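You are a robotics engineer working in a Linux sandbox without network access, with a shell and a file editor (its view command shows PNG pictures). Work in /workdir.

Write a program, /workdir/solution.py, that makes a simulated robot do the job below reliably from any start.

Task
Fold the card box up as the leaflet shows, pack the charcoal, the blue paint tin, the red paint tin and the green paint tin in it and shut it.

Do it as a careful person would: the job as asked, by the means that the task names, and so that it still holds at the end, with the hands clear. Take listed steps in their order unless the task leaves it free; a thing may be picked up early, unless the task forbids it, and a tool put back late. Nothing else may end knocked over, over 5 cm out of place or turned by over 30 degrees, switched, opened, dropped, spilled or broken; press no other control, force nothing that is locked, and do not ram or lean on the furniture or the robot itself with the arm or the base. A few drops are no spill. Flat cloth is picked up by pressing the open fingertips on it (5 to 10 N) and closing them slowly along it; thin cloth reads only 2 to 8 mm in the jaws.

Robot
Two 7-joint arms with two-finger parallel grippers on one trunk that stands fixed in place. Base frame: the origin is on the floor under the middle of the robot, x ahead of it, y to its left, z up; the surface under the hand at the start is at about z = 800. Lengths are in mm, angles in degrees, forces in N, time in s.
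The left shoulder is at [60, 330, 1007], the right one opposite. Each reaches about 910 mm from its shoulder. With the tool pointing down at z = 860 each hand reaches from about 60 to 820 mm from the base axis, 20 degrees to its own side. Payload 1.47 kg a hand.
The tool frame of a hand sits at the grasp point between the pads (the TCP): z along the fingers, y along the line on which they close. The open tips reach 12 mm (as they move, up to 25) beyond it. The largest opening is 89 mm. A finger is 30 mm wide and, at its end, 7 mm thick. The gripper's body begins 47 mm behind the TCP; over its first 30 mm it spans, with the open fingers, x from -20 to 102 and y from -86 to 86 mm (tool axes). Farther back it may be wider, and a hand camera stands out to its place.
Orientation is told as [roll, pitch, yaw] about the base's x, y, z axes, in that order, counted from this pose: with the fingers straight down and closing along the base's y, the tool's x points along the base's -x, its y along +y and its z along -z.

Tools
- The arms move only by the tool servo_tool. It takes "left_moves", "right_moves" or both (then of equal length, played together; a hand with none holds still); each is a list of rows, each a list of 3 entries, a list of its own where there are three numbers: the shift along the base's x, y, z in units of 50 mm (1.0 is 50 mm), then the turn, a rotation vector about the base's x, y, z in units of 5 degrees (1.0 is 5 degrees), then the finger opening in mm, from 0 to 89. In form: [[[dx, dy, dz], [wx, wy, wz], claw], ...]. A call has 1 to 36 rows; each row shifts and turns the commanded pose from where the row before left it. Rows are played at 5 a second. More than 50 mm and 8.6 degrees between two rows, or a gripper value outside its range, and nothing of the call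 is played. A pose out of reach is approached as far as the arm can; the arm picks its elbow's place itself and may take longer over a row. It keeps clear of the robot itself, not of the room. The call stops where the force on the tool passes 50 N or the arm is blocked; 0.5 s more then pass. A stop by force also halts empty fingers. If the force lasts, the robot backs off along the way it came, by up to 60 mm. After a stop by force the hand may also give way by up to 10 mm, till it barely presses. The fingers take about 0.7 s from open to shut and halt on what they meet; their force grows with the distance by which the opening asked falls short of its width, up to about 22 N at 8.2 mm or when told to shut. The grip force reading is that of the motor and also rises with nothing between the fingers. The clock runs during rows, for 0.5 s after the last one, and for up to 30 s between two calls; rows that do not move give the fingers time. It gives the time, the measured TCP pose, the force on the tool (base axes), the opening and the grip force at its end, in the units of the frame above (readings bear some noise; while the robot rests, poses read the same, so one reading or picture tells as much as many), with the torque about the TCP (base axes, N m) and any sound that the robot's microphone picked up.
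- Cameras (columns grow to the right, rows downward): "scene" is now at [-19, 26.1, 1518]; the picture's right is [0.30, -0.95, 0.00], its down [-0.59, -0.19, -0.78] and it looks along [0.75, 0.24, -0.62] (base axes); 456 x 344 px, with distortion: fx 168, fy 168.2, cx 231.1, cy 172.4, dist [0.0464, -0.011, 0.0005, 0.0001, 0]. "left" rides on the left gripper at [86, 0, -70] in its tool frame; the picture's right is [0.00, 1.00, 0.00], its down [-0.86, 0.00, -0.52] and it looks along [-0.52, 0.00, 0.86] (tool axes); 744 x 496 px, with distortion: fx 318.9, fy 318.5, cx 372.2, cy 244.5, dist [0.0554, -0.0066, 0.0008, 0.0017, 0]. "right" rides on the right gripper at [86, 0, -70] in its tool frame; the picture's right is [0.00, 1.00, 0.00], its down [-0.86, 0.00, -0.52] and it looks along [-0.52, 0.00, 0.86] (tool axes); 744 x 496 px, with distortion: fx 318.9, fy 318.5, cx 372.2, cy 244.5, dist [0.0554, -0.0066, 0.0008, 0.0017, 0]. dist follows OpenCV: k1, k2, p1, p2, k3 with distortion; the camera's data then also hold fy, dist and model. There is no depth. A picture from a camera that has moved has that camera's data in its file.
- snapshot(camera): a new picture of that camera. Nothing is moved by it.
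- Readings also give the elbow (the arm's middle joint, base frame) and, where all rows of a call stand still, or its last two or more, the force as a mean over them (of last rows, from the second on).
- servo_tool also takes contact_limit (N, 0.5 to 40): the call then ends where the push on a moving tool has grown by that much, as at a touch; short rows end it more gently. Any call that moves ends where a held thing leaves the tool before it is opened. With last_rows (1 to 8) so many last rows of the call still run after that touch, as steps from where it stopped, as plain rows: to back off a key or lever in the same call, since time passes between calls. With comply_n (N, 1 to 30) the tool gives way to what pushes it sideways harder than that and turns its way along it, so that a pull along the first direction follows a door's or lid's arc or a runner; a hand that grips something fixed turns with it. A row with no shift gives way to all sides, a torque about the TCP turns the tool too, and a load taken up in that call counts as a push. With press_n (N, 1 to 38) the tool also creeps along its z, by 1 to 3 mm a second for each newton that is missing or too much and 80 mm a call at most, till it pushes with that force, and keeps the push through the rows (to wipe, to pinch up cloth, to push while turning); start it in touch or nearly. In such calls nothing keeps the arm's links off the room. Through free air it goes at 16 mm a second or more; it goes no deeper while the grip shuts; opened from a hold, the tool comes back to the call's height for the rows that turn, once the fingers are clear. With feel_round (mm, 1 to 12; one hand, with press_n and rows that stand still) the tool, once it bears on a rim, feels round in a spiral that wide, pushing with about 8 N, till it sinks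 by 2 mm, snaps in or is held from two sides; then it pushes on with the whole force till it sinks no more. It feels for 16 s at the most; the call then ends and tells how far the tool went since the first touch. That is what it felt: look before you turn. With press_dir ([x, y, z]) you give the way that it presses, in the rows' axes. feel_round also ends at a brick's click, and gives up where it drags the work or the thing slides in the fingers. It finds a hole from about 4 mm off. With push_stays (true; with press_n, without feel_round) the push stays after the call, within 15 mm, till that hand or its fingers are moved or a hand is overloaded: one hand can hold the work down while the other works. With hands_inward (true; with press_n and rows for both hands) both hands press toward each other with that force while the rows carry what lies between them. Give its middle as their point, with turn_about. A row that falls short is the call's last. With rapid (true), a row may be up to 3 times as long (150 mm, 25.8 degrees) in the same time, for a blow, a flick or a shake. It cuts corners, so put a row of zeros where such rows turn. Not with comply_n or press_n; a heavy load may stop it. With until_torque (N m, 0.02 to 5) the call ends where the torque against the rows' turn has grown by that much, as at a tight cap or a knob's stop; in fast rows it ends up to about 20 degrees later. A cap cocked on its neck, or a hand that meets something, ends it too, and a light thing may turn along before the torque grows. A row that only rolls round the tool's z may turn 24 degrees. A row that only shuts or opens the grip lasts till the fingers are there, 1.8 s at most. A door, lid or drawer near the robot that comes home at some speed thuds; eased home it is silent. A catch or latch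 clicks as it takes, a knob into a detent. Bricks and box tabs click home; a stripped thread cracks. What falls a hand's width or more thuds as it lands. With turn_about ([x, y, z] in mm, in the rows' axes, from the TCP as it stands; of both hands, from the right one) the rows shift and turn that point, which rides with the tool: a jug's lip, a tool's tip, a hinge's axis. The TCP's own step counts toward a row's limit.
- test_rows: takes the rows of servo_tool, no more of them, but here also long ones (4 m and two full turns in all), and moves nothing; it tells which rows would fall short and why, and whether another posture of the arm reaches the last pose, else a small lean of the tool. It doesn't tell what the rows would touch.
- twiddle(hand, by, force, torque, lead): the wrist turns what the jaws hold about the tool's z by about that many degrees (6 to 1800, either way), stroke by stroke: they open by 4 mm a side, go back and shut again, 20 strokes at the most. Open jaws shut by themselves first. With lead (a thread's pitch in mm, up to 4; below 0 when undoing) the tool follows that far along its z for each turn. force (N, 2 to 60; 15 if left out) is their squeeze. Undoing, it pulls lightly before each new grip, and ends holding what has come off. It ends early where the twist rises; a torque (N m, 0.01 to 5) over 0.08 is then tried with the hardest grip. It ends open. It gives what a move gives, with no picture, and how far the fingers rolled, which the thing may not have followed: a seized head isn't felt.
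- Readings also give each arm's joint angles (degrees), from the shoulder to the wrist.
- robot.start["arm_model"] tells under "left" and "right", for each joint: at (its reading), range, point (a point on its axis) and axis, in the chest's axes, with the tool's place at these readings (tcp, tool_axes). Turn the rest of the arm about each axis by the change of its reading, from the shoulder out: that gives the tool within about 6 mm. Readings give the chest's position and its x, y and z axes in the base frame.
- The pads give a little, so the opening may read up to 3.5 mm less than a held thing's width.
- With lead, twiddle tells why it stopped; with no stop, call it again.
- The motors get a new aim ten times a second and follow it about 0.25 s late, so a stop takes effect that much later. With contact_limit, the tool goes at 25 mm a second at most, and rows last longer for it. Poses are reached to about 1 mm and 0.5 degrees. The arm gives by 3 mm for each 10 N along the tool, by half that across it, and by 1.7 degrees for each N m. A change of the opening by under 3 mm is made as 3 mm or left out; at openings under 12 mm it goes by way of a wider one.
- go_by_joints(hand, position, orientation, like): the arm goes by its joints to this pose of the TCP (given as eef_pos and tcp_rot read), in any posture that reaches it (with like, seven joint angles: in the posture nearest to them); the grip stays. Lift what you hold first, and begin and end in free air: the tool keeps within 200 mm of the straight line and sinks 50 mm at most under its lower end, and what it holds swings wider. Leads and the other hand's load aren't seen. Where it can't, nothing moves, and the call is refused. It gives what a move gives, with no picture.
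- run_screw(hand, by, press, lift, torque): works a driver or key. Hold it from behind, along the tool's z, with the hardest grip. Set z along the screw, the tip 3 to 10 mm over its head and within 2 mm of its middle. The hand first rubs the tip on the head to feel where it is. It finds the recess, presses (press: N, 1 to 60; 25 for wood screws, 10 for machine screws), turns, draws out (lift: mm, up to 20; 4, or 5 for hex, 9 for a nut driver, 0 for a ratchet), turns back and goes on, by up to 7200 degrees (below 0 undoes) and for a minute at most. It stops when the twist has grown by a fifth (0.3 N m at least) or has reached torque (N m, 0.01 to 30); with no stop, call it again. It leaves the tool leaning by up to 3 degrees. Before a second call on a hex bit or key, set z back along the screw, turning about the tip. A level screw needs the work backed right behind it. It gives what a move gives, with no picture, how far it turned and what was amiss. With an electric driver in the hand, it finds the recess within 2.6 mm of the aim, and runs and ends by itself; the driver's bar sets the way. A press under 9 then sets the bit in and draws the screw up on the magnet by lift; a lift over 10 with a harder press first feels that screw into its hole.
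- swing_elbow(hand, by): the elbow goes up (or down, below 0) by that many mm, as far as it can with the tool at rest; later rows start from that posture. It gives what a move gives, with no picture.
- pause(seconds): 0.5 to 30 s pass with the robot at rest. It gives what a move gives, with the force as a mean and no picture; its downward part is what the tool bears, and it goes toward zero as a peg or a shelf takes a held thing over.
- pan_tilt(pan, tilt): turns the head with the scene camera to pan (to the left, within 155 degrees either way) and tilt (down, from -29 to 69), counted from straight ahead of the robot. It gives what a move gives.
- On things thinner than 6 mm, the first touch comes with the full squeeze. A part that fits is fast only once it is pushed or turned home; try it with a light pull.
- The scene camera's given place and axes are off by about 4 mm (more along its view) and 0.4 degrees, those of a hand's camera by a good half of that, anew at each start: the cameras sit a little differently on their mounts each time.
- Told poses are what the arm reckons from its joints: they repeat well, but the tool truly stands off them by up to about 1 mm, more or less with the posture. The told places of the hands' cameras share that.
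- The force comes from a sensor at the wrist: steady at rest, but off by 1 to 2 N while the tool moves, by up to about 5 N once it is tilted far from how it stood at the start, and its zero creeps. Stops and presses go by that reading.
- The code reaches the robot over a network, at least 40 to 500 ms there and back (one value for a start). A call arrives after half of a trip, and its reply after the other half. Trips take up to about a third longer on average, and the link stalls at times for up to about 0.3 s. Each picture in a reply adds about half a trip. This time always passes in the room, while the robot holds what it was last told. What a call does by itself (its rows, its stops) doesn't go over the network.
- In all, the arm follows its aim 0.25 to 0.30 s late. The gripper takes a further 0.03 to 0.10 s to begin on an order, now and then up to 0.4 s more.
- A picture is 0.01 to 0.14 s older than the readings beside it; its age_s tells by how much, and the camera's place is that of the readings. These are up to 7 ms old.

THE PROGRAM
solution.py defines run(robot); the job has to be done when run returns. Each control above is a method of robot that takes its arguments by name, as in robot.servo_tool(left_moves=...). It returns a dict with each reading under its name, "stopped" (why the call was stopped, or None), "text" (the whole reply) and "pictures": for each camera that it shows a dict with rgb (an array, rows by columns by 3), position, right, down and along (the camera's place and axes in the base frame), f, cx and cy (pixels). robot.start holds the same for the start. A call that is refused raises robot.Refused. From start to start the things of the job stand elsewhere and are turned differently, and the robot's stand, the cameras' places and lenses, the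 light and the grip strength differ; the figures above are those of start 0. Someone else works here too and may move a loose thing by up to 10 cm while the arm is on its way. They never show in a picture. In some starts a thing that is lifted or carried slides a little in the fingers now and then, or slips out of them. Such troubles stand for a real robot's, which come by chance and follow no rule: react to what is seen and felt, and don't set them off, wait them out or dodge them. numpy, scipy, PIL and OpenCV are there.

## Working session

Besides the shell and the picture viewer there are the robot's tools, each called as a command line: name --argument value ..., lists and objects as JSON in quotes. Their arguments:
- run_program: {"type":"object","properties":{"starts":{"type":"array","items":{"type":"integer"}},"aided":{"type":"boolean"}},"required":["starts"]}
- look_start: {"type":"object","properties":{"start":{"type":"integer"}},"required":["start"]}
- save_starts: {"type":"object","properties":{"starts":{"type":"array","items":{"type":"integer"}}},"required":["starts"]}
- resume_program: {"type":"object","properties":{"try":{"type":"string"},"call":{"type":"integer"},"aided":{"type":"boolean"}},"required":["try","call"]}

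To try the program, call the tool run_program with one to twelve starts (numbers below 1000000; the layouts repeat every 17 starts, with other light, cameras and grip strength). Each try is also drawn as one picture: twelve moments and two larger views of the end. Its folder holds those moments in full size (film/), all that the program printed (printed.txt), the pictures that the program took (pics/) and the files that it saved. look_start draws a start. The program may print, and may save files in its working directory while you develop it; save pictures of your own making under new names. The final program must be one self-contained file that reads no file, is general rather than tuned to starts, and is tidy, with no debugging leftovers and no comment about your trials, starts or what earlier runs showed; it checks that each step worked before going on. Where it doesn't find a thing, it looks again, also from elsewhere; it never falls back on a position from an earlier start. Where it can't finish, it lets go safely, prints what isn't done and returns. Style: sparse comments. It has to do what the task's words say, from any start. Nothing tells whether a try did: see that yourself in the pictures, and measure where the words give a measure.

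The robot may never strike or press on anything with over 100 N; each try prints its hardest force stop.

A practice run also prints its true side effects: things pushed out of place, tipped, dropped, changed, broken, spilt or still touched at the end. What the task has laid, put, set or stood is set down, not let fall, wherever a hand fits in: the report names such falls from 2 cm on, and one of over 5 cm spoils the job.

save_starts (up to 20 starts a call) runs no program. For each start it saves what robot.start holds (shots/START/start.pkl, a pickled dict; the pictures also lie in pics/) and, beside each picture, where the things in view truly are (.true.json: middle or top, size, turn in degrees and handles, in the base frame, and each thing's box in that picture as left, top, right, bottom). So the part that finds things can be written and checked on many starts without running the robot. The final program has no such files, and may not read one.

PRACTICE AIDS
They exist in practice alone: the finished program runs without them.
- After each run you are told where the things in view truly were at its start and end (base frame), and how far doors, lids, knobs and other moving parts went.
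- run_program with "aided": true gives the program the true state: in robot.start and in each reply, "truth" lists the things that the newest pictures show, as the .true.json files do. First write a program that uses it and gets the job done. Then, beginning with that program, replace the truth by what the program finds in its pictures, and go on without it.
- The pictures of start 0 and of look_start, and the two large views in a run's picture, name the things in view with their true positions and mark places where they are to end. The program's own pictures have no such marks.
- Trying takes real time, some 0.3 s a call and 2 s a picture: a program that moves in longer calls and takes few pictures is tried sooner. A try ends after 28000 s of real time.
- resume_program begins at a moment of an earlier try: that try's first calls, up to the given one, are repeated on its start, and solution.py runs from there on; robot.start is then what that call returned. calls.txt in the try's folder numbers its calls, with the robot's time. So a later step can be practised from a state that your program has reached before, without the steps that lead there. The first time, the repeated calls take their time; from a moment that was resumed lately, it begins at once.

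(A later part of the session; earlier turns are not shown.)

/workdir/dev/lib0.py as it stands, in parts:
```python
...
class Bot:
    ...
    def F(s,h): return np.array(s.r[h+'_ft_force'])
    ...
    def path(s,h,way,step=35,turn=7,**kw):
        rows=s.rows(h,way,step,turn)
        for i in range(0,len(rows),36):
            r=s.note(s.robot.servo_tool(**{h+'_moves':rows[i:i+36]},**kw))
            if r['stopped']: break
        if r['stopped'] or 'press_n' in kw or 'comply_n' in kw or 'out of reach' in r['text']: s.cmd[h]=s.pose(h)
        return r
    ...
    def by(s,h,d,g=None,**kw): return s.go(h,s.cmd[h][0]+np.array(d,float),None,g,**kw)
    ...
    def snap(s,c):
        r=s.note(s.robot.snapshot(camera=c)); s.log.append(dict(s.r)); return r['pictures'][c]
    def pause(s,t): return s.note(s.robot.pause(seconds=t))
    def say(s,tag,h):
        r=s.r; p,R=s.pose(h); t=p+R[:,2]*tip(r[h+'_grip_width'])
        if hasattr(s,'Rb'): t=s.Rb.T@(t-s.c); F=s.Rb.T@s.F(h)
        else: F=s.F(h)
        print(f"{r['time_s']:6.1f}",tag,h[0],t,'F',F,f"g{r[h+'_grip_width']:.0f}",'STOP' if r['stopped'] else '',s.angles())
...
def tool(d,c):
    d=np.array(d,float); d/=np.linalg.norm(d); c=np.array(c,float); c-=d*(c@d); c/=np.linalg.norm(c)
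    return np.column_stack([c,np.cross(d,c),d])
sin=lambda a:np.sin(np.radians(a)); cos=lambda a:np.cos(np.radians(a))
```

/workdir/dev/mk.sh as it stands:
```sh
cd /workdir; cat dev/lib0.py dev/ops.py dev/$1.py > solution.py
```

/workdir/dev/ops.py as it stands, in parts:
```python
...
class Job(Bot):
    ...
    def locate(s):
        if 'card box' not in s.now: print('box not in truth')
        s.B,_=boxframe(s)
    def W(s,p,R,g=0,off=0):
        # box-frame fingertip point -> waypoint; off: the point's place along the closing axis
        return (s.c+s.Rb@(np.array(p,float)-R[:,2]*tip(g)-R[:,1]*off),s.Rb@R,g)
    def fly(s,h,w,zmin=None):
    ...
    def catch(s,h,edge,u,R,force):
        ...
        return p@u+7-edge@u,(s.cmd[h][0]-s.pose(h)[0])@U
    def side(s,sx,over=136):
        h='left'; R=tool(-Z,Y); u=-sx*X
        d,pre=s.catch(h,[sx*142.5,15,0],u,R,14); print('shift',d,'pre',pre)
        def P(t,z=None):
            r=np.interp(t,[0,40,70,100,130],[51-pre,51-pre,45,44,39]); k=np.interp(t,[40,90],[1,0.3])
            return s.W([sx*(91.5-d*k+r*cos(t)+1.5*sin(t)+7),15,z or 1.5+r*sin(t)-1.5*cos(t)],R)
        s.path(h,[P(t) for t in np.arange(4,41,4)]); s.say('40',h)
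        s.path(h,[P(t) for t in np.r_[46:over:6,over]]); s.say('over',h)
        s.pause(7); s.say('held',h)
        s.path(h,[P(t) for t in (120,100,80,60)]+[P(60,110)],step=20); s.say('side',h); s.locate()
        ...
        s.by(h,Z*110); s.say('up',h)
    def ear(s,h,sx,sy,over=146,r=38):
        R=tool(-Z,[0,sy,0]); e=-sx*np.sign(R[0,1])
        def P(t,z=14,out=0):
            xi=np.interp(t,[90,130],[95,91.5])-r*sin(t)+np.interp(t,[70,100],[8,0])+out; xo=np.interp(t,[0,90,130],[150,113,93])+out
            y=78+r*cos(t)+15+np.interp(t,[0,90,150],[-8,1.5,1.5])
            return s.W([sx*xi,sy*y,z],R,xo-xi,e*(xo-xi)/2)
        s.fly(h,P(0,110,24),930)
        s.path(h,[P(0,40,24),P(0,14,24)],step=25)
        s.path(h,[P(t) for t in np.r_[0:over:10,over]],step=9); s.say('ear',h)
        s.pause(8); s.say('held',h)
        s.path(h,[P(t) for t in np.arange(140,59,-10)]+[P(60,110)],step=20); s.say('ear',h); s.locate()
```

resume_program --try "runs/021_start5" --call 65 --aided true

```text
start 5: the program ran to its end; ended at 228 s after 21 calls; force stops 0; side effects: paint parcel is still touched; picture: runs/024_start5/film.png
truly, at the start (base frame, mm): card box middle [488.0, 195.0, 801.0], turned -1.0 degrees; charcoal middle [533.0, -293.0, 819.0], turned -12.0 degrees; card box inside top [488.0, 197.0, 803.0], turned -1.0 degrees; blue paint tin middle [551.0, -91.0, 819.0], turned -25.0 degrees; red paint tin middle [602.0, -169.0, 819.0], turned -10.0 degrees; green paint tin middle [519.0, -211.0, 819.0], turned 5.0 degrees; card box left side middle [371.0, 198.0, 801.0], turned to 0.0 degrees (shut 90.0, open 0.0); card box left front ear middle [368.0, 90.0, 801.0], turned to -0.0 degrees (shut 90.0, open 0.0); goods board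 middle [559.0, -197.0, 804.0], turned -15.0 degrees; card box front wall middle [485.0, 88.0, 801.0], turned to -0.0 degrees (shut 90.0, open 0.0); card box wall top middle [485.0, 59.0, 801.0], turned to -0.0 degrees (shut 90.0, open 0.0); card box left back ear middle [374.0, 305.0, 801.0], turned to 0.0 degrees (shut 90.0, open 0.0); card box inner wall middle [484.0, 31.0, 801.0], turned to -0.0 degrees (shut 90.0, open 0.0); card box back wall middle [491.0, 302.0, 801.0], turned to -0.0 degrees (shut 90.0, open 0.0); card box right side middle [605.0, 192.0, 801.0], turned to 0.0 degrees (shut 90.0, open 0.0); card box right front ear middle [602.0, 85.0, 801.0], turned to -0.0 degrees (shut 90.0, open 0.0)
truly, at the end (base frame, mm): card box middle [490.0, 192.0, 801.0], turned -3.0 degrees; charcoal middle [533.0, -293.0, 819.0], turned -12.0 degrees; card box inside top [490.0, 194.0, 803.0], turned -3.0 degrees; green paint tin middle [519.0, -211.0, 819.0], turned 5.0 degrees; card box back wall middle [495.0, 299.0, 801.0], turned to 0.0 degrees (shut 90.0, open 0.0); card box right back ear middle [563.0, 268.0, 832.0], turned to 87.7 degrees (shut 90.0, open 0.0); card box left back ear middle [424.0, 275.0, 833.0], turned to 86.8 degrees (shut 90.0, open 0.0); card box right side middle [587.0, 188.0, 827.0], turned to 78.0 degrees (shut 90.0, open 0.0); card box left front ear middle [418.0, 116.0, 833.0], turned to 87.7 degrees (shut 90.0, open 0.0); card box right front ear middle [555.0, 109.0, 833.0], turned to 86.2 degrees (shut 90.0, open 0.0); card box left side middle [393.0, 196.0, 826.0], turned to 76.5 degrees (shut 90.0, open 0.0); card box lid middle [500.0, 401.0, 801.0], turned to -0.0 degrees (shut 90.0, open 0.0); card box front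 wall middle [486.0, 85.0, 801.0], turned to -0.0 degrees (shut 90.0, open 0.0); card box wall top middle [484.0, 56.0, 802.0], turned to 1.2 degrees (shut 90.0, open 0.0); card box inner wall middle [483.0, 29.0, 811.0], turned to 20.6 degrees (shut 90.0, open 0.0); card box left lid wing middle [393.0, 409.0, 802.0], turned to 0.0 degrees (shut 90.0, open 0.0)
truly, parts that move: card box left side turns from 90 (shut) to 0 (open) degrees: 0 at the start, 0 to 76.5 on the way, 76.5 at the end; card box left front ear turns from 90 (shut) to 0 (open) degrees: -0 at the start, -0 to 87.7 on the way, 87.7 at the end; card box front wall turns from 90 (shut) to 0 (open) degrees: -0 at the start, -0 to 0.9 on the way, -0 at the end; card box wall top turns from 90 (shut) to 0 (open) degrees: -0 at the start, -0 to 15.6 on the way, 1.2 at the end; card box left back ear turns from 90 (shut) to 0 (open) degrees: 0 at the start, 0 to 86.8 on the way, 86.8 at the end; card box inner wall turns from 90 (shut) to 0 (open) degrees: -0 at the start, -0 to 46.2 on the way, 20.6 at the end; card box back wall turns from 90 (shut) to 0 (open) degrees: -0 at the start, -0 to -0 on the way, 0 at the end; card box right side turns from 90 (shut) to 0 (open) degrees: 0 at the start, 0 to 78 on the way, 78 at the end
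 197.5 table r [  -0.6 -200.1    1.2] F [-0.2  0.2  0.2] g0 STOP lbe=87 lfe=88 ls=76 rbe=88 rs=78 box 489 191 801 -3 t0
 198.9 edge r [  -0.3 -194.7    1. ] F [-2.8 -6.1  4.5] g0  lbe=87 lfe=88 ls=76 rbe=88 rfe=86 rs=78 box 489 191 801 -3 t0
 200.0 edge r [   0.2 -193.8    1.1] F [ -4.  -12.    6.6] g0  lbe=87 lfe=88 ls=76 rbe=88 rfe=86 rs=78 box 490 191 801 -3 t0
shift 0.4415513695114157 pre 6.423205664867325
 201.7 inner r [   1.  -191.7   11.6] F [ -1.6 -12.5   1.2] g0  fw=1 iw=5 lbe=87 lfe=88 ls=76 rbe=88 rfe=86 rs=78 wt=5 box 490 191 801 -3 t0
 203.3 inner r [   1.9 -184.9   27.8] F [ -0.6 -12.7   3.6] g0  iw=15 lbe=87 lfe=88 ls=76 rbe=88 rfe=86 rs=78 wt=16 box 490 192 801 -3 t0
 205.0 inner r [   2.  -167.1   45.2] F [-2.1 -8.4  8.4] g0  iw=46 lbe=87 lfe=88 ls=76 rbe=88 rfe=86 rs=78 wt=15 box 490 192 801 -3 t0
 206.9 wall r [   0.3 -133.1   70.2] F [-0.1  0.2  0.3] g0  iw=21 lbe=87 lfe=88 ls=76 rbe=88 rfe=86 rs=78 wt=1 box 490 192 801 -3 t0
 208.8 wall r [  0.5 -94.2  83.5] F [0.1 0.4 0.2] g0  iw=21 lbe=87 lfe=88 ls=76 rbe=88 rfe=86 rs=78 wt=1 box 490 192 801 -3 t0
 211.2 wall r [  0.4 -71.   74.9] F [-0.   0.3  0.1] g37  iw=21 lbe=87 lfe=88 ls=76 rbe=88 rfe=86 rs=78 wt=1 box 490 192 801 -3 t0
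 213.4 roll r [  0.2 -67.1  58.5] F [-0.   0.3  0.3] g45  iw=21 lbe=87 lfe=88 ls=76 rbe=88 rfe=86 rs=78 wt=1 box 490 192 801 -3 t0
 215.8 roll r [  0.1 -64.7  39.2] F [-0.2  0.5  0.5] g39  iw=21 lbe=87 lfe=88 ls=76 rbe=88 rfe=86 rs=78 wt=1 box 490 192 801 -3 t0
 217.7 roll r [ -0.3 -69.2  24.2] F [-0.2  0.4  0.4] g26  iw=21 lbe=87 lfe=88 ls=76 rbe=88 rfe=86 rs=78 wt=1 box 490 192 801 -3 t0
 219.5 roll r [ -0.5 -78.4  16.8] F [-0.2  0.4  0.1] g8  iw=21 lbe=87 lfe=88 ls=76 rbe=88 rfe=86 rs=78 wt=1 box 490 192 801 -3 t0
 221.2 pinch r [  0.3 -78.5  17.7] F [-0.3  0.3  0.2] g0  iw=21 lbe=87 lfe=88 ls=76 rbe=88 rfe=86 rs=78 wt=1 box 490 192 801 -3 t0
 225.3 open r [  0.2 -78.2  19. ] F [ 0.4  0.5 -0.1] g50  iw=21 lbe=87 lfe=88 ls=76 rbe=88 rfe=86 rs=78 wt=1 box 490 192 801 -3 t0
 226.8 up r [  0.2 -78.8 128.7] F [-0.6  0.2  0. ] g50  lbe=87 lfe=88 ls=76 rbe=88 rfe=86 rs=78 wt=1 box 490 192 801 -3 t0
```

```bash
cd /workdir; python3 - <<'EOF'
s=open('dev/ops.py').read()
a=s.index("    def side(s"); b=s.index("    def ear(s")
s=s[:a]+'''    def crack(s,h,edge,u,L,R,force,top=62):
        d,pre=s.catch(h,edge,u,R,force); print('shift',d,'pre',pre)
        hinge=np.array(edge,float)+u*(L+d)+Z*1.5
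        P=lambda t,r:s.W(hinge-u*(r*cos(t)+1.5*sin(t)+7)+Z*(r*sin(t)-1.5*cos(t)),R)
        s.path(h,[P(t,L-np.interp(t,[0,15,top],[pre,max(pre,7),5])) for t in np.arange(4,top+1,4)]); s.say('cracked',h)
        s.pause(3); s.say('cracked',h)
        s.path(h,[(s.cmd[h][0]-s.Rb@u*45,None,None)],step=12); s.say('off',h); s.locate()
    def side(s,sx,over=136):
        h='left'; R=tool(-Z,Y); u=-sx*X
        s.crack(h,[sx*142.5,15,0],u,51,R,14)
        P=lambda x,z:s.W([sx*(x+7),15,z],R)
        arc=lambda t,r=38:P(91.5+r*cos(t)+1.5*sin(t),1.5+r*sin(t)-1.5*cos(t))
        s.path(h,[P(158,30),P(154,5),P(144,5)],step=15)
        s.path(h,[P(137,11),P(125,22),P(110,31)]+[arc(t) for t in np.r_[np.arange(90,over,6),over]],step=6); s.say('over',h)
        s.pause(7); s.say('held',h)
        s.path(h,[arc(120,40),arc(100,42),P(125,42),P(125,110)],step=20); s.say('side',h); s.locate()
    def front(s):
        h='right'; R=tool(-Z,X)
        s.crack(h,[0,-187,0],Y,52,R,11,68)
        G=lambda y,z,g:s.W([0,y,z],R,g,g/2)      # outer pad
        s.path(h,[G(-200,70,75),G(-196,40,75),G(-192,7,72)],step=15)
        s.path(h,[G(-184,7,66),G(-172,17,58),G(-160,24,48),G(-148,24,30),G(-139,22,10),G(-138,22,0)],step=5); s.path(h,[(None,None,0)]*3); s.say('grip',h)
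        s.path(h,[G(-81.5-51*cos(a)-5.5*cos(a),22+51*sin(a),0) for a in np.arange(5,81,5)]); s.say('raised',h)
        s.pause(3); s.say('raised',h)
        p=s.cmd[h][0]
        s.path(h,[G(-115,72,40),G(-135,72,70),G(-140,125,70),G(-165,125,0)],step=15); s.say('free',h); s.locate()
    def roll(s):
        h='right'; R=tool(-Z,X)
        def Q(a,t,r):
            u=lambda b:np.array([-cos(b),sin(b)]); b=a+t
            y,z=np.array([-81.5,1.5])+51*u(a)+6.3*u(a+t/2)+r*u(b)-1.5*np.array([sin(b),cos(b)])
            y-=np.interp(b,[170,190],[7,0]); back=min(y,np.interp(b,[190,215],[-89,-83])) if a>=90 else y
            return s.W([0,y,z],R,y-back,-(y-back)/2)
        s.path(h,[s.W([0,-175,60],R)],step=25)
        for a0 in (30,60):
            s.path(h,[Q(a,30,32) for a in np.arange(a0+5,a0+31,5)],step=10); s.say('wall',h)
        for a0 in range(30,180,30):
            s.path(h,[Q(90,t,np.interp(t,[30,60],[32,36])) for t in np.arange(a0+5,a0+31,5)]); s.say('roll',h)
        s.path(h,[(None,None,0)]*4); s.say('pinch',h)
        s.pause(2)
        s.path(h,[(None,None,50)]*2); s.say('open',h)
        s.by(h,Z*110); s.say('up',h)
'''+s[b:]
open('dev/ops.py','w').write(s)
EOF
cat > dev/e5.py <<'EOF'
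def run(robot):
    b=Job(robot)
    b.front(); b.roll()
    b.fly('right',b.W([0,-60,120],tool(-Z,X),89)); b.snap('right')
EOF
sh dev/mk.sh e5
```

```text
(no output)
```

resume_program --try "runs/021_start5" --call 65 --aided true

```text
start 5: the program ran to its end; ended at 252 s after 29 calls; force stops 1, the hardest at 57 N; side effects: paint parcel is still touched; picture: runs/025_start5/film.png
truly, at the start (base frame, mm): card box middle [488.0, 195.0, 801.0], turned -1.0 degrees; charcoal middle [533.0, -293.0, 819.0], turned -12.0 degrees; card box inside top [488.0, 197.0, 803.0], turned -1.0 degrees; blue paint tin middle [551.0, -91.0, 819.0], turned -25.0 degrees; red paint tin middle [602.0, -169.0, 819.0], turned -10.0 degrees; green paint tin middle [519.0, -211.0, 819.0], turned 5.0 degrees; card box left side middle [371.0, 198.0, 801.0], turned to 0.0 degrees (shut 90.0, open 0.0); card box left front ear middle [368.0, 90.0, 801.0], turned to -0.0 degrees (shut 90.0, open 0.0); goods board middle [559.0, -197.0, 804.0], turned -15.0 degrees; card box front wall middle [485.0, 88.0, 801.0], turned to -0.0 degrees (shut 90.0, open 0.0); card box wall top middle [485.0, 59.0, 801.0], turned to -0.0 degrees (shut 90.0, open 0.0); card box left back ear middle [374.0, 305.0, 801.0], turned to 0.0 degrees (shut 90.0, open 0.0); card box inner wall middle [484.0, 31.0, 801.0], turned to -0.0 degrees (shut 90.0, open 0.0); card box back wall middle [491.0, 302.0, 801.0], turned to -0.0 degrees (shut 90.0, open 0.0); card box right side middle [605.0, 192.0, 801.0], turned to 0.0 degrees (shut 90.0, open 0.0); card box right front ear middle [602.0, 85.0, 801.0], turned to -0.0 degrees (shut 90.0, open 0.0)
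truly, at the end (base frame, mm): card box middle [492.0, 193.0, 801.0], turned -2.0 degrees; charcoal middle [533.0, -293.0, 819.0], turned -12.0 degrees; card box inside top [492.0, 195.0, 803.0], turned -2.0 degrees; green paint tin middle [519.0, -211.0, 819.0], turned 5.0 degrees; card box back wall middle [497.0, 300.0, 801.0], turned to 0.0 degrees (shut 90.0, open 0.0); card box right back ear middle [564.0, 269.0, 832.0], turned to 87.7 degrees (shut 90.0, open 0.0); card box left back ear middle [426.0, 276.0, 833.0], turned to 86.7 degrees (shut 90.0, open 0.0); card box inner wall middle [488.0, 90.0, 869.0], turned to 63.4 degrees (shut 90.0, open 0.0); card box wall top middle [487.0, 78.0, 845.0], turned to 7.1 degrees (shut 90.0, open 0.0); card box front wall middle [488.0, 96.0, 822.0], turned to 51.6 degrees (shut 90.0, open 0.0); card box right side middle [589.0, 189.0, 827.0], turned to 78.2 degrees (shut 90.0, open 0.0); card box left front ear middle [420.0, 117.0, 833.0], turned to 87.7 degrees (shut 90.0, open 0.0); card box right front ear middle [557.0, 110.0, 832.0], turned to 86.3 degrees (shut 90.0, open 0.0); card box left side middle [395.0, 197.0, 826.0], turned to 76.6 degrees (shut 90.0, open 0.0); card box lid middle [501.0, 402.0, 801.0], turned to -0.0 degrees (shut 90.0, open 0.0); card box left lid wing middle [395.0, 410.0, 802.0], turned to 0.0 degrees (shut 90.0, open 0.0)
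truly, parts that move: card box left side turns from 90 (shut) to 0 (open) degrees: 0 at the start, 0 to 82.6 on the way, 76.6 at the end; card box left front ear turns from 90 (shut) to 0 (open) degrees: -0 at the start, -0 to 91.8 on the way, 87.7 at the end; card box front wall turns from 90 (shut) to 0 (open) degrees: -0 at the start, -0 to 90.8 on the way, 51.6 at the end; card box wall top turns from 90 (shut) to 0 (open) degrees: -0 at the start, -0 to 19.5 on the way, 7.1 at the end; card box left back ear turns from 90 (shut) to 0 (open) degrees: 0 at the start, 0 to 86.8 on the way, 86.7 at the end; card box inner wall turns from 90 (shut) to 0 (open) degrees: -0 at the start, -0 to 111.4 on the way, 63.4 at the end; card box back wall turns from 90 (shut) to 0 (open) degrees: -0 at the start, -0 to 0.1 on the way, 0 at the end; card box right side turns from 90 (shut) to 0 (open) degrees: 0 at the start, 0 to 82.6 on the way, 78.2 at the end
3 t0
 201.3 edge r [   0.5 -193.7    1. ] F [ -3.5 -11.9   6. ] g0  lbe=87 lfe=88 ls=76 rbe=88 rfe=86 rs=78 box 490 191 801 -3 t0
shift 0.5571151098597795 pre 7.32913201694607
 205.4 cracked r [   1.5 -164.    47.4] F [-3.  -7.3  7.8] g0  iw=46 lbe=87 lfe=88 ls=76 rbe=88 rfe=86 rs=78 wt=20 box 490 192 801 -3 t0
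 209.0 cracked r [   1.7 -163.7   47.5] F [-2.8 -6.8  7.5] g0  iw=48 lbe=87 lfe=88 ls=76 rbe=88 rfe=86 rs=78 wt=18 box 490 192 801 -3 t0
 210.5 off r [  -0.3 -204.7   44.7] F [0.2 0.2 0.4] g0  iw=23 lbe=87 lfe=88 ls=76 rbe=88 rs=78 wt=6 box 490 192 801 -3 t0
 217.3 grip r [   0.5 -139.2   23. ] F [-0.2 -2.1  2.2] g3  fw=3 iw=68 lbe=87 lfe=88 ls=76 rbe=88 rfe=86 rs=78 wt=19 box 490 192 801 -3 t0
 221.2 raised r [ -0.1 -92.9  74.4] F [-0.1 -4.4  3.9] g3  fw=78 iw=10 lbe=87 lfe=88 ls=76 rbe=88 rfe=86 rs=78 wt=3 box 490 192 801 -3 t0
 224.8 raised r [ -0.1 -92.6  74.4] F [ 0.1 -4.1  3.4] g3  fw=78 iw=10 lbe=87 lfe=88 ls=76 rbe=88 rfe=86 rs=78 wt=3 box 490 192 801 -3 t0
 227.9 free r [  -0.6 -164.5  124.9] F [-0.1  0.6  0.2] g0  fw=42 iw=27 lbe=87 lfe=88 ls=76 rbe=88 rs=78 wt=7 box 490 192 801 -3 t0
 231.4 wall r [  -0.5 -116.7   83.8] F [-0.4 -0.4  0. ] g0  fw=61 iw=31 lbe=87 lfe=88 ls=76 rbe=88 rfe=86 rs=78 wt=8 box 490 192 801 -3 t0
 233.5 wall r [ -0.4 -80.   87. ] F [-0.8 -0.5  1.3] g17  fw=82 iw=40 lbe=87 lfe=88 ls=76 rbe=88 rfe=88 rs=78 wt=11 box 490 192 801 -3 t0
 235.4 roll r [ -0.4 -71.1  77.9] F [-1.5 -0.7  2.7] g34  fw=90 iw=50 lbe=87 lfe=92 ls=76 rbe=88 rfe=92 rs=78 wt=13 box 490 192 801 -3 t0
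 237.2 roll r [  0.1 -64.7  62.5] F [-1.2  1.1  5.8] g43  fw=88 iw=71 lbe=87 lfe=89 ls=78 rbe=88 rfe=89 rs=78 wt=14 box 490 192 801 -3 t0
 239.6 roll r [  0.5 -62.2  52.1] F [-3.6 -2.2 17.4] g43  fw=91 iw=86 lbe=87 lfe=92 ls=79 rbe=88 rfe=92 rs=79 wt=12 box 490 192 801 -3 t0
 241.5 roll r [  0.5 -66.7  51.5] F [-13.5 -10.8  41.8] g30  fw=91 iw=95 lbe=87 lfe=92 ls=80 rbe=88 rfe=92 rs=80 wt=12 box 490 192 801 -3 t0
 243.0 roll r [  2.4 -69.6  50.5] F [-0.6 -2.3  3.1] g25 STOP fw=91 iw=104 lbe=87 lfe=91 ls=81 rbe=88 rfe=91 rs=81 wt=10 box 491 192 802 -3 t0
 244.5 pinch r [  2.8 -70.2  50.7] F [-1.1 -4.1  2.8] g22  fw=91 iw=107 lbe=87 lfe=91 ls=82 rbe=88 rfe=91 rs=82 wt=10 box 492 193 802 -3 t0
 249.5 open r [  3.1 -71.6  53.2] F [ 0.3 -0.2  2.5] g50  fw=89 iw=92 lbe=87 lfe=90 ls=80 rbe=88 rfe=90 rs=80 wt=11 box 492 193 801 -2 t0
 250.9 up r [  2.2 -68.8 161.8] F [-0.1  0.5 -0.1] g50  fw=52 iw=63 lbe=87 lfe=88 ls=77 rbe=88 rs=78 wt=7 box 492 193 801 -2 t0
```

```bash
cd /workdir; python3 - <<'EOF'
s=open('dev/ops.py').read()
s=s.replace("back=min(y,np.interp(b,[190,215],[-89,-83])) if a>=90 else y","back=min(y,np.interp(b,[215,235],[-94,-83])) if a>=90 else y")
s=s.replace("6.3*u(a+t/2)","6.3*u(a+np.interp(t,[0,110,180],[0,15,90]))")
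s=s.replace("""        for a0 in range(30,180,30):
            s.path(h,[Q(90,t,np.interp(t,[30,60],[32,36])) for t in np.arange(a0+5,a0+31,5)]); s.say('roll',h)""","""        for a0,a1 in zip([30,90,110,120,130,140,150,160,170],[90,110,120,130,140,150,160,170,180]):
            r=s.path(h,[Q(90,t,np.interp(t,[30,60],[32,36])) for t in np.arange(a0+5,a1+1,5)]); s.say(f'roll{a1}',h)
            if r['stopped'] or np.linalg.norm(s.F(h))>25: break""")
open('dev/ops.py','w').write(s)
EOF
cat > dev/e5.py <<'EOF'
def run(robot):
    b=Job(robot)
    b.roll()
    b.fly('right',b.W([0,-60,120],tool(-Z,X),89)); b.snap('right')
EOF
sh dev/mk.sh e5; grep -n "227.9" runs/025_start5/calls.txt
```

```text
80:80 227.9 s servo_tool
```

resume_program --try "runs/025_start5" --call 80 --aided true

```text
start 5: the program ran to its end; ended at 254 s after 15 calls; force stops 0; side effects: paint parcel is still touched; picture: runs/026_start5/film.png
truly, at the start (base frame, mm): card box middle [488.0, 195.0, 801.0], turned -1.0 degrees; charcoal middle [533.0, -293.0, 819.0], turned -12.0 degrees; card box inside top [488.0, 197.0, 803.0], turned -1.0 degrees; blue paint tin middle [551.0, -91.0, 819.0], turned -25.0 degrees; red paint tin middle [602.0, -169.0, 819.0], turned -10.0 degrees; green paint tin middle [519.0, -211.0, 819.0], turned 5.0 degrees; card box left side middle [371.0, 198.0, 801.0], turned to 0.0 degrees (shut 90.0, open 0.0); card box left front ear middle [368.0, 90.0, 801.0], turned to -0.0 degrees (shut 90.0, open 0.0); goods board middle [559.0, -197.0, 804.0], turned -15.0 degrees; card box front wall middle [485.0, 88.0, 801.0], turned to -0.0 degrees (shut 90.0, open 0.0); card box wall top middle [485.0, 59.0, 801.0], turned to -0.0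 degrees (shut 90.0, open 0.0); card box left back ear middle [374.0, 305.0, 801.0], turned to 0.0 degrees (shut 90.0, open 0.0); card box inner wall middle [484.0, 31.0, 801.0], turned to -0.0 degrees (shut 90.0, open 0.0); card box back wall middle [491.0, 302.0, 801.0], turned to -0.0 degrees (shut 90.0, open 0.0); card box right side middle [605.0, 192.0, 801.0], turned to 0.0 degrees (shut 90.0, open 0.0); card box right front ear middle [602.0, 85.0, 801.0], turned to -0.0 degrees (shut 90.0, open 0.0)
truly, at the end (base frame, mm): card box middle [490.0, 192.0, 801.0], turned -3.0 degrees; charcoal middle [533.0, -293.0, 819.0], turned -12.0 degrees; card box inside top [490.0, 194.0, 803.0], turned -3.0 degrees; green paint tin middle [519.0, -211.0, 819.0], turned 5.0 degrees; card box back wall middle [495.0, 299.0, 801.0], turned to 0.0 degrees (shut 90.0, open 0.0); card box right back ear middle [563.0, 268.0, 832.0], turned to 87.7 degrees (shut 90.0, open 0.0); card box left back ear middle [424.0, 275.0, 833.0], turned to 86.8 degrees (shut 90.0, open 0.0); card box inner wall middle [485.0, 90.0, 868.0], turned to 67.3 degrees (shut 90.0, open 0.0); card box wall top middle [484.0, 77.0, 845.0], turned to 7.3 degrees (shut 90.0, open 0.0); card box front wall middle [485.0, 95.0, 822.0], turned to 51.8 degrees (shut 90.0, open 0.0); card box right side middle [587.0, 187.0, 827.0], turned to 78.2 degrees (shut 90.0, open 0.0); card box right front ear middle [554.0, 109.0, 832.0], turned to 86.3 degrees (shut 90.0, open 0.0); card box left front ear middle [417.0, 116.0, 833.0], turned to 87.7 degrees (shut 90.0, open 0.0); card box left side middle [393.0, 197.0, 826.0], turned to 76.6 degrees (shut 90.0, open 0.0); card box lid middle [500.0, 401.0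, 802.0], turned to -0.0 degrees (shut 90.0, open 0.0); card box left lid wing middle [394.0, 409.0, 802.0], turned to 0.0 degrees (shut 90.0, open 0.0)
truly, parts that move: card box left side turns from 90 (shut) to 0 (open) degrees: 0 at the start, 0 to 84.2 on the way, 76.6 at the end; card box left front ear turns from 90 (shut) to 0 (open) degrees: -0 at the start, -0 to 91.2 on the way, 87.7 at the end; card box front wall turns from 90 (shut) to 0 (open) degrees: -0 at the start, -0 to 90.6 on the way, 51.8 at the end; card box wall top turns from 90 (shut) to 0 (open) degrees: -0 at the start, -0 to 19.5 on the way, 7.3 at the end; card box left back ear turns from 90 (shut) to 0 (open) degrees: 0 at the start, 0 to 86.8 on the way, 86.8 at the end; card box inner wall turns from 90 (shut) to 0 (open) degrees: -0 at the start, -0 to 117 on the way, 67.3 at the end; card box back wall turns from 90 (shut) to 0 (open) degrees: -0 at the start, -0 to -0 on the way, 0 at the end; card box right side turns from 90 (shut) to 0 (open) degrees: 0 at the start, 0 to 84.2 on the way, 78.2 at the end
 231.4 wall r [  -0.2 -119.1   83.4] F [-0.5 -0.4 -0.2] g0  fw=60 iw=31 lbe=87 lfe=88 ls=76 rbe=88 rfe=86 rs=78 wt=8 box 490 192 801 -3 t0
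 233.8 wall r [  0.8 -84.4  87.4] F [-0.1 -1.   0.7] g21  fw=80 iw=40 lbe=87 lfe=88 ls=76 rbe=88 rfe=87 rs=78 wt=11 box 490 192 801 -3 t0
 236.9 roll90 r [  0.9 -69.   65. ] F [0.1 1.3 6. ] g48  fw=88 iw=68 lbe=87 lfe=89 ls=77 rbe=88 rfe=89 rs=78 wt=14 box 490 192 801 -3 t0
 238.9 roll110 r [  0.9 -65.2  54.8] F [0.4 4.1 8.6] g51  fw=88 iw=80 lbe=87 lfe=89 ls=78 rbe=88 rfe=89 rs=78 wt=14 box 490 192 801 -3 t0
 239.9 roll120 r [  1.  -64.3  51. ] F [-0.   6.  11.1] g50  fw=89 iw=85 lbe=87 lfe=89 ls=79 rbe=88 rfe=89 rs=79 wt=14 box 490 192 801 -3 t0
 241.0 roll130 r [  1.  -63.1  48. ] F [-2.1  5.3 16.2] g44  fw=89 iw=93 lbe=87 lfe=89 ls=80 rbe=88 rfe=89 rs=80 wt=12 box 490 192 801 -3 t0
 242.1 roll140 r [  1.  -64.8  47.3] F [-5.8 -1.8 24. ] g36  fw=91 iw=99 lbe=87 lfe=91 ls=81 rbe=88 rfe=91 rs=81 wt=12 box 490 192 801 -3 t0
 243.2 roll150 r [  1.1 -67.3  45.7] F [-9.8 -7.4 30. ] g31  fw=91 iw=102 lbe=87 lfe=91 ls=82 rbe=88 rfe=91 rs=82 wt=15 box 490 192 801 -3 t0
 245.1 pinch r [  1.3 -68.5  42.4] F [-8.2 -6.1 25.7] g28  fw=91 iw=110 lbe=87 lfe=91 ls=83 rbe=88 rfe=91 rs=83 wt=15 box 490 192 801 -3 t0
 250.4 open r [  1.8 -71.4  42.7] F [1.3 2.3 2.6] g51  fw=88 iw=106 lbe=87 lfe=89 ls=83 rbe=88 rfe=89 rs=83 wt=12 box 490 192 801 -3 t0
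 251.9 up r [ -0.2 -70.1 137. ] F [-0.2  0.3 -0.2] g50  fw=52 iw=67 lbe=87 lfe=88 ls=77 rbe=88 rs=78 wt=7 box 490 192 801 -3 t0
```

```bash
cd /workdir; python3 - <<'EOF'
s=open('dev/ops.py').read()
a=s.index("        s.path(h,[P(137,11)"); b=s.index("    def front(s")
s=s[:a]+'''        s.path(h,[P(137,11),P(125,22),P(110,32)]+[arc(t,np.interp(t,[90,130],[39,42])) for t in np.arange(90,133,6)],step=6); s.say('over',h)
        for t in range(138,175,5):
            s.path(h,[arc(t,42)]); s.say(f'over{t}',h)
            if s.F(h)[2]>24: break
        s.pause(7); s.say('held',h)
        s.path(h,[arc(t,42) for t in (150,135,120,100)]+[P(125,42),P(125,110)],step=20); s.say('side',h); s.locate()
'''+s[b:]
open('dev/ops.py','w').write(s)
EOF
cat > dev/e5.py <<'EOF'
def run(robot):
    b=Job(robot)
    b.side(-1); b.side(1)
EOF
sh dev/mk.sh e5
```

```text
(no output)
```

resume_program --try "runs/016_start5" --call 4 --aided true

```text
start 5: the program ran to its end; ended at 106 s after 45 calls; force stops 0; side effects: paint parcel is still touched; picture: runs/027_start5/film.png
truly, at the start (base frame, mm): card box middle [488.0, 195.0, 801.0], turned -1.0 degrees; charcoal middle [533.0, -293.0, 819.0], turned -12.0 degrees; card box inside top [488.0, 197.0, 803.0], turned -1.0 degrees; blue paint tin middle [551.0, -91.0, 819.0], turned -25.0 degrees; red paint tin middle [602.0, -169.0, 819.0], turned -10.0 degrees; green paint tin middle [519.0, -211.0, 819.0], turned 5.0 degrees; card box left side middle [371.0, 198.0, 801.0], turned to 0.0 degrees (shut 90.0, open 0.0); card box left front ear middle [368.0, 90.0, 801.0], turned to -0.0 degrees (shut 90.0, open 0.0); goods board middle [559.0, -197.0, 804.0], turned -15.0 degrees; card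 box front wall middle [485.0, 88.0, 801.0], turned to -0.0 degrees (shut 90.0, open 0.0); card box wall top middle [485.0, 59.0, 801.0], turned to -0.0 degrees (shut 90.0, open 0.0); card box left back ear middle [374.0, 305.0, 801.0], turned to 0.0 degrees (shut 90.0, open 0.0); card box inner wall middle [484.0, 31.0, 801.0], turned to -0.0 degrees (shut 90.0, open 0.0); card box back wall middle [491.0, 302.0, 801.0], turned to -0.0 degrees (shut 90.0, open 0.0); card box right side middle [605.0, 192.0, 801.0], turned to 0.0 degrees (shut 90.0, open 0.0); card box right front ear middle [602.0, 85.0, 801.0], turned to -0.0 degrees (shut 90.0, open 0.0)
truly, at the end (base frame, mm): card box middle [490.0, 197.0, 801.0], turned -1.0 degrees; charcoal middle [533.0, -293.0, 819.0], turned -12.0 degrees; card box inside top [490.0, 198.0, 803.0], turned -1.0 degrees; blue paint tin middle [551.0, -91.0, 819.0], turned -25.0 degrees; red paint tin middle [602.0, -169.0, 819.0], turned -10.0 degrees; green paint tin middle [519.0, -211.0, 819.0], turned 5.0 degrees; card box front wall middle [487.0, 89.0, 802.0], turned to 0.0 degrees (shut 90.0, open 0.0); card box wall top middle [487.0, 61.0, 802.0], turned to -0.0 degrees (shut 90.0, open 0.0); card box left side middle [396.0, 199.0, 827.0], turned to 83.4 degrees (shut 90.0, open 0.0); card box right side middle [585.0, 194.0, 827.0], turned to 82.7 degrees (shut 90.0, open 0.0); card box inner wall middle [486.0, 32.0, 802.0], turned to -0.0 degrees (shut 90.0, open 0.0); card box right front ear middle [601.0, 93.0, 824.0], turned to -39.5 degrees (shut 90.0, open 0.0); card box left front ear middle [373.0, 100.0, 824.0], turned to -44.2 degrees (shut 90.0, open 0.0); card box right back ear middle [605.0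, 294.0, 824.0], turned to -39.5 degrees (shut 90.0, open 0.0); card box back wall middle [493.0, 304.0, 802.0], turned to 0.0 degrees (shut 90.0, open 0.0); card box left back ear middle [378.0, 298.0, 825.0], turned to -44.2 degrees (shut 90.0, open 0.0)
truly, parts that move: card box left side turns from 90 (shut) to 0 (open) degrees: 0 at the start, 0 to 160.9 on the way, 83.4 at the end; card box left front ear turns from 90 (shut) to 0 (open) degrees: -0 at the start, -78.4 to -0 on the way, -44.2 at the end; card box front wall turns from 90 (shut) to 0 (open) degrees: -0 at the start, -0 to 0.1 on the way, 0 at the end; card box wall top turns from 90 (shut) to 0 (open) degrees: -0 at the start, -0 to -0 on the way, -0 at the end; card box left back ear turns from 90 (shut) to 0 (open) degrees: 0 at the start, -78.4 to 0 on the way, -44.2 at the end; card box inner wall turns from 90 (shut) to 0 (open) degrees: -0 at the start, -0 to -0 on the way, -0 at the end; card box back wall turns from 90 (shut) to 0 (open) degrees: -0 at the start, -0 to -0 on the way, 0 at the end; card box right side turns from 90 (shut) to 0 (open) degrees: 0 at the start, 0 to 158.9 on the way, 82.7 at the end
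] g0  lbe=-78 lfe=-78 ls=161 box 493 196 801 -2 t0
  60.2 side l [-132.7   16.7  109.3] F [-0.   0.4 -0.4] g0  lbe=-44 lfe=-44 ls=83 box 493 196 801 -2 t0
   resync left [-1.   2.4  0.8] [-0.1 -0.1 -0.2]
  68.1 table l [156.3  14.8  -0.1] F [ 0.2 -0.2 -0.1] g0 STOP lbe=-44 lfe=-44 ls=83 box 493 196 801 -2 t0
  69.5 edge l [148.7  14.8  -0.2] F [2.4 0.3 2. ] g0  lbe=-44 lfe=-44 ls=83 box 493 196 801 -2 t0
  70.8 edge l [147.1  15.1   0.1] F [10.  -0.6 -0.2] g0  lbe=-44 lfe=-44 ls=83 box 493 196 801 -2 t0
  71.9 edge l [145.4  15.9   1.1] F [12.5  0.7  0.1] g0  lbe=-44 lfe=-44 ls=83 rs=1 box 492 196 801 -2 t0
  72.8 edge l [144.7  16.3   1.4] F [12.7  1.  -0.1] g0  lbe=-44 lfe=-44 ls=83 rs=1 box 491 196 801 -2 t0
  73.6 edge l [143.9  17.1   1.9] F [13.2  1.6  0.1] g0  lbe=-44 lfe=-44 ls=83 rs=2 box 490 197 801 -1 t0
shift 6.109943902052379 pre 6.197463746814749
  77.3 cracked l [119.8  16.3  43.7] F [5.8 1.5 2.7] g0  lbe=-44 lfe=-44 ls=83 rs=57 box 490 197 801 -1 t0
  81.0 cracked l [119.8  16.3  43.7] F [5.4 1.7 3.3] g0  lbe=-44 lfe=-44 ls=83 rs=57 box 490 197 801 -1 t0
  82.4 off l [161.4  14.5  40.1] F [0.1 0.2 0.1] g0  lbe=-44 lfe=-44 ls=83 rs=29 box 490 197 801 -1 t0
  88.6 over l [72.9 15.  35.4] F [1.2 0.3 2.9] g0  lbe=-44 lfe=-44 ls=83 rs=126 box 490 197 801 -1 t0
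  89.5 over138 l [69.8 15.1 33. ] F [ 2.  -0.3  2.2] g0  lbe=-44 lfe=-44 ls=83 rs=132 box 490 197 801 -1 t0
  90.3 over143 l [68.2 15.  30.8] F [ 3.5 -0.5  3.1] g0  lbe=-44 lfe=-44 ls=83 rbe=-1 rfe=-1 rs=135 box 490 197 801 -1 t0
  91.2 over148 l [67.3 15.  30. ] F [2.8 0.2 5.8] g0  lbe=-44 lfe=-44 ls=83 rbe=-4 rfe=-4 rs=137 box 490 197 801 -1 t0
  92.1 over153 l [65.8 15.  28.4] F [2.6 0.5 8. ] g0  lbe=-44 lfe=-44 ls=83 rbe=-8 rfe=-8 rs=139 box 490 197 801 -1 t0
  92.9 over158 l [64.7 15.  26.3] F [ 3.2  1.5 10.1] g0  lbe=-44 lfe=-44 ls=83 rbe=-15 rfe=-15 rs=142 box 490 197 801 -1 t0
  93.9 over163 l [63.9 15.2 25.1] F [ 1.4  0.6 13.6] g0  lbe=-44 lfe=-44 ls=83 rbe=-20 rfe=-20 rs=144 box 490 197 801 -1 t0
  94.8 over168 l [63.1 15.  23.3] F [ 1.4  1.1 15.2] g0  lbe=-44 lfe=-44 ls=83 rbe=-27 rfe=-27 rs=146 box 490 197 801 -1 t0
  95.6 over173 l [63.  14.8 21.5] F [ 0.5  1.2 19. ] g0  lbe=-44 lfe=-44 ls=83 rbe=-34 rfe=-34 rs=149 box 490 197 801 -1 t0
 103.3 held l [60.2 15.  15.6] F [-0.   1.  11.5] g0  lbe=-44 lfe=-44 ls=83 rbe=-72 rfe=-72 rs=159 box 490 197 801 -1 t0
 106.0 side l [132.8  15.8 110.1] F [-0.1 -0.  -0.1] g0  lbe=-44 lfe=-44 ls=83 rbe=-40 rfe=-40 rs=83 box 490 197 801 -1 t0
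```

```bash
cd /workdir; cat runs/027_start5/printed.txt | cut -c1-220 | head -22
```

```text
  24.0 table l [-155.5   15.2    0.8] F [-0.3 -0.2 -0.1] g0 STOP  box 490 197 801 -1 t0
  25.7 edge l [-149.2   15.2    0.8] F [-6.6 -2.8  3.9] g0   box 490 197 801 -1 t0
  27.1 edge l [-147.9   15.5    0.7] F [-14.2  -0.8   9.4] g0   box 490 197 801 -1 t0
  28.0 edge l [-147.1   15.9    0.7] F [-18.6  -0.4  13.7] g0   box 491 196 801 -2 t0
shift 2.9011579201739437 pre 7.098468960291004
  31.7 cracked l [-124.4   16.7   41. ] F [-11.    2.7   7.8] g0  ls=54 box 493 196 801 -2 t0
  35.3 cracked l [-123.8   16.7   41.3] F [-10.7   2.9   7.7] g0  ls=54 box 493 196 801 -2 t0
  36.8 off l [-164.7   16.4   39.9] F [-0.2  0.1 -0.2] g0  ls=27 box 493 196 801 -2 t0
  43.0 over l [-73.2  16.4  33.2] F [-3.   0.4  0.7] g0  ls=131 box 493 196 801 -2 t0
  43.8 over138 l [-70.2  16.3  30.5] F [-4.2  0.2  1.9] g0  lbe=-1 lfe=-1 ls=135 box 493 196 801 -2 t0
  44.7 over143 l [-68.4  16.6  28.9] F [-6.4  0.5  3.6] g0  lbe=-6 lfe=-6 ls=138 box 493 196 801 -2 t0
  45.6 over148 l [-66.4  16.4  26.8] F [-7.3  0.6  6.3] g0  lbe=-13 lfe=-14 ls=142 box 493 196 801 -2 t0
  46.4 over153 l [-64.8  16.4  24.8] F [-9.6  1.3  9.3] g0  lbe=-21 lfe=-21 ls=144 box 493 196 801 -2 t0
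  47.3 over158 l [-63.3  16.5  22.9] F [-10.4   1.5  11.5] g0  lbe=-29 lfe=-29 ls=148 box 493 196 801 -2 t0
  48.2 over163 l [-61.5  16.4  20.4] F [-10.7   1.8  13. ] g0  lbe=-46 lfe=-46 ls=152 box 493 196 801 -2 t0
  49.1 over168 l [-59.7  16.6  16. ] F [-9.   1.8 10.7] g0  lbe=-72 lfe=-72 ls=159 box 493 196 801 -2 t0
  49.9 over173 l [-59.3  16.6  14.8] F [-11.6   2.8  17. ] g0  lbe=-77 lfe=-77 ls=161 box 493 196 801 -2 t0
  57.6 held l [-59.   16.6  14.7] F [-10.8   2.7  16.6] g0  lbe=-78 lfe=-78 ls=161 box 493 196 801 -2 t0
  60.2 side l [-132.7   16.7  109.3] F [-0.   0.4 -0.4] g0  lbe=-44 lfe=-44 ls=83 box 493 196 801 -2 t0
   resync left [-1.   2.4  0.8] [-0.1 -0.1 -0.2]
  68.1 table l [156.3  14.8  -0.1] F [ 0.2 -0.2 -0.1] g0 STOP lbe=-44 lfe=-44 ls=83 box 493 196 801 -2 t0
  69.5 edge l [148.7  14.8  -0.2] F [2.4 0.3 2. ] g0  lbe=-44 lfe=-44 ls=83 box 493 196 801 -2 t0
```

```bash
cd /workdir; python3 - <<'EOF'
import json,glob,pickle,numpy as np
for i in range(17):
    th={}
    for c in ('scene','left','right'):
        for t in json.load(open(f'shots/{i}/pics/000_{c}.true.json'))['things']: th[t['name']]=t
    f=lambda n:(str([int(v) for v in th[n]['centre'][:2]])+' %d'%th[n].get('yaw',0)) if n in th else '-'
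    print(i,'box',f('card box'),'board',f('goods board'),'leaflet',f('box leaflet'),'size',th['card box']['size'],'char',f('charcoal'),[n for n in th if not n.startswith('card') and 'tin' not in n and n not in('charcoal','goods board','box leaflet')])
EOF
cat > dev/e5.py <<'EOF'
def run(robot):
    s=Job(robot); h='left'; R=tool(-Z,Y)
    for sx in (1,-1):
        P=lambda x,z:s.W([sx*(x+7),15,z],R)
        arc=lambda t,r=42:P(91.5+r*cos(t)+1.5*sin(t),1.5+r*sin(t)-1.5*cos(t))
        s.fly(h,P(125,110)); s.path(h,[P(125,42)]+[arc(t) for t in np.arange(90,(160 if sx>0 else 152),6)],step=20); s.say('over',h)
        s.pause(10); s.say('held',h)
        s.path(h,[arc(t,42) for t in (140,130,120,110,100)],step=20); s.say('100',h)
        s.path(h,[P(110,42),P(110,110)],step=20); s.say('side',h); s.locate()
EOF
sh dev/mk.sh e5; tail -1 runs/027_start5/calls.txt
```

```text
0 box [488, 346] -11 board - leaflet - size [183.0, 163.0, 3.0] char [700, -52] 57 ['tube tray', 'paint tube']
1 box [581, 206] -36 board [678, -177] -173 leaflet - size [183.0, 163.0, 3.0] char [666, -78] -170 []
2 box [548, 306] 18 board [578, -90] -105 leaflet - size [183.0, 163.0, 3.0] char [481, -64] -102 []
3 box [604, 293] 170 board [666, -134] -89 leaflet - size [183.0, 163.0, 3.0] char [566, -135] -86 []
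4 box [537, 149] 8 board [509, -276] -92 leaflet - size [183.0, 163.0, 3.0] char [409, -273] -89 []
5 box [488, 195] -1 board [559, -197] -15 leaflet - size [183.0, 163.0, 3.0] char [533, -293] -12 []
6 box [486, 112] 13 board - leaflet - size [183.0, 163.0, 3.0] char [415, -265] -107 []
7 box [478, 206] -5 board [446, -134] 0 leaflet - size [183.0, 163.0, 3.0] char [447, -234] 3 ['rinsing jar']
8 box [563, 252] 26 board [633, -76] 131 leaflet - size [183.0, 163.0, 3.0] char [708, -10] 134 ['rinsing jar', 'tube tray']
9 box [588, 171] 10 board [616, -254] 159 leaflet - size [183.0, 163.0, 3.0] char [653, -161] 162 []
10 box [665, 99] 27 board [675, -272] -1 leaflet - size [183.0, 163.0, 3.0] char [672, -372] 2 ['tube tray']
11 box [640, 146] 12 board [596, -241] -21 leaflet - size [183.0, 163.0, 3.0] char [560, -334] -18 []
12 box [502, 250] -9 board [480, -119] 158 leaflet - size [183.0, 163.0, 3.0] char [517, -26] 161 []
13 box [584, 289] 13 board [656, -77] 161 leaflet - size [183.0, 163.0, 3.0] char [689, 17] 164 ['rinsing jar', 'tube tray']
14 box [544, 253] -15 board - leaflet - size [183.0, 163.0, 3.0] char [702, 4] 137 []
15 box [546, 226] 16 board [546, -143] -4 leaflet - size [183.0, 163.0, 3.0] char [538, -242] -1 []
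16 box [609, 304] -41 board [582, -37] -109 leaflet - size [183.0, 163.0, 3.0] char [487, -5] -106 []
49 106.0 s servo_tool
```

resume_program --try "runs/027_start5" --call 49 --aided true

```text
start 5: the program ran to its end; ended at 147 s after 10 calls; force stops 0; side effects: paint parcel is still touched; picture: runs/028_start5/film.png
truly, at the start (base frame, mm): card box middle [488.0, 195.0, 801.0], turned -1.0 degrees; charcoal middle [533.0, -293.0, 819.0], turned -12.0 degrees; card box inside top [488.0, 197.0, 803.0], turned -1.0 degrees; blue paint tin middle [551.0, -91.0, 819.0], turned -25.0 degrees; red paint tin middle [602.0, -169.0, 819.0], turned -10.0 degrees; green paint tin middle [519.0, -211.0, 819.0], turned 5.0 degrees; card box left side middle [371.0, 198.0, 801.0], turned to 0.0 degrees (shut 90.0, open 0.0); card box left front ear middle [368.0, 90.0, 801.0], turned to -0.0 degrees (shut 90.0, open 0.0); goods board middle [559.0, -197.0, 804.0], turned -15.0 degrees; card box front wall middle [485.0, 88.0, 801.0], turned to -0.0 degrees (shut 90.0, open 0.0); card box wall top middle [485.0, 59.0, 801.0], turned to -0.0 degrees (shut 90.0, open 0.0); card box left back ear middle [374.0, 305.0, 801.0], turned to 0.0 degrees (shut 90.0, open 0.0); card box inner wall middle [484.0, 31.0, 801.0], turned to -0.0 degrees (shut 90.0, open 0.0); card box back wall middle [491.0, 302.0, 801.0], turned to -0.0 degrees (shut 90.0, open 0.0); card box right side middle [605.0, 192.0, 801.0], turned to 0.0 degrees (shut 90.0, open 0.0); card box right front ear middle [602.0, 85.0, 801.0], turned to -0.0 degrees (shut 90.0, open 0.0)
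truly, at the end (base frame, mm): card box middle [490.0, 197.0, 801.0], turned -1.0 degrees; charcoal middle [533.0, -293.0, 819.0], turned -12.0 degrees; card box inside top [490.0, 199.0, 803.0], turned -1.0 degrees; blue paint tin middle [551.0, -91.0, 819.0], turned -25.0 degrees; red paint tin middle [602.0, -169.0, 819.0], turned -10.0 degrees; green paint tin middle [519.0, -211.0, 819.0], turned 5.0 degrees; card box front wall middle [488.0, 90.0, 802.0], turned to 0.0 degrees (shut 90.0, open 0.0); card box wall top middle [487.0, 61.0, 802.0], turned to -0.0 degrees (shut 90.0, open 0.0); card box left side middle [396.0, 199.0, 827.0], turned to 83.3 degrees (shut 90.0, open 0.0); card box right side middle [585.0, 195.0, 827.0], turned to 82.7 degrees (shut 90.0, open 0.0); card box inner wall middle [486.0, 32.0, 802.0], turned to -0.0 degrees (shut 90.0, open 0.0); card box right front ear middle [601.0, 93.0, 824.0], turned to -39.5 degrees (shut 90.0, open 0.0); card box left front ear middle [373.0, 101.0, 824.0], turned to -44.2 degrees (shut 90.0, open 0.0); card box left back ear middle [378.0, 298.0, 824.0], turned to -44.2 degrees (shut 90.0, open 0.0); card box back wall middle [493.0, 304.0, 801.0], turned to 0.0 degrees (shut 90.0, open 0.0); card box right back ear middle [605.0, 294.0, 824.0], turned to -39.6 degrees (shut 90.0, open 0.0)
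truly, parts that move: card box left side turns from 90 (shut) to 0 (open) degrees: 0 at the start, 0 to 160.9 on the way, 83.3 at the end; card box left front ear turns from 90 (shut) to 0 (open) degrees: -0 at the start, -78.4 to -0 on the way, -44.2 at the end; card box front wall turns from 90 (shut) to 0 (open) degrees: -0 at the start, -0 to 0.1 on the way, 0 at the end; card box wall top turns from 90 (shut) to 0 (open) degrees: -0 at the start, -0 to -0 on the way, -0 at the end; card box left back ear turns from 90 (shut) to 0 (open) degrees: 0 at the start, -78.4 to 0 on the way, -44.2 at the end; card box inner wall turns from 90 (shut) to 0 (open) degrees: -0 at the start, -0 to -0 on the way, -0 at the end; card box back wall turns from 90 (shut) to 0 (open) degrees: -0 at the start, -0 to -0 on the way, 0 at the end; card box right side turns from 90 (shut) to 0 (open) degrees: 0 at the start, 0 to 158.9 on the way, 82.7 at the end
 110.9 over l [62.  14.8 23.3] F [2.7 1.  3.7] g0  lbe=-44 lfe=-44 ls=83 rbe=-43 rfe=-43 rs=149 box 490 197 801 -1 t0
 121.5 held l [61.6 14.8 22.4] F [2.1 1.  3.7] g0  lbe=-44 lfe=-44 ls=83 rbe=-48 rfe=-48 rs=150 box 490 197 801 -1 t0
 123.2 100 l [92.  15.3 43.8] F [-0.4  0.7  1.4] g0  lbe=-44 lfe=-44 ls=83 rbe=-40 rfe=-40 rs=101 box 490 197 801 -1 t0
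 125.1 side l [116.2  15.2 110.5] F [-0.1  0.2 -0.5] g0  lbe=-44 lfe=-44 ls=83 rbe=-40 rfe=-40 rs=83 box 490 197 801 -1 t0
 131.6 over l [-62.4  14.2  24.9] F [-1.   0.1  2.1] g0  lbe=-44 lfe=-44 ls=148 rbe=-40 rfe=-40 rs=83 box 490 197 801 -1 t0
 142.2 held l [-62.5  14.1  24.8] F [-0.5  0.3  1.9] g0  lbe=-44 lfe=-44 ls=148 rbe=-40 rfe=-40 rs=83 box 490 197 801 -1 t0
 144.7 100 l [-92.7  14.2  44.2] F [-0.3  0.7  1.7] g0  lbe=-44 lfe=-44 ls=102 rbe=-40 rfe=-40 rs=83 box 490 197 801 -1 t0
 146.6 side l [-118.1   14.6  110.5] F [-0.5  0.2  0. ] g0  lbe=-44 lfe=-44 ls=83 rbe=-40 rfe=-40 rs=83 box 490 197 801 -1 t0
```

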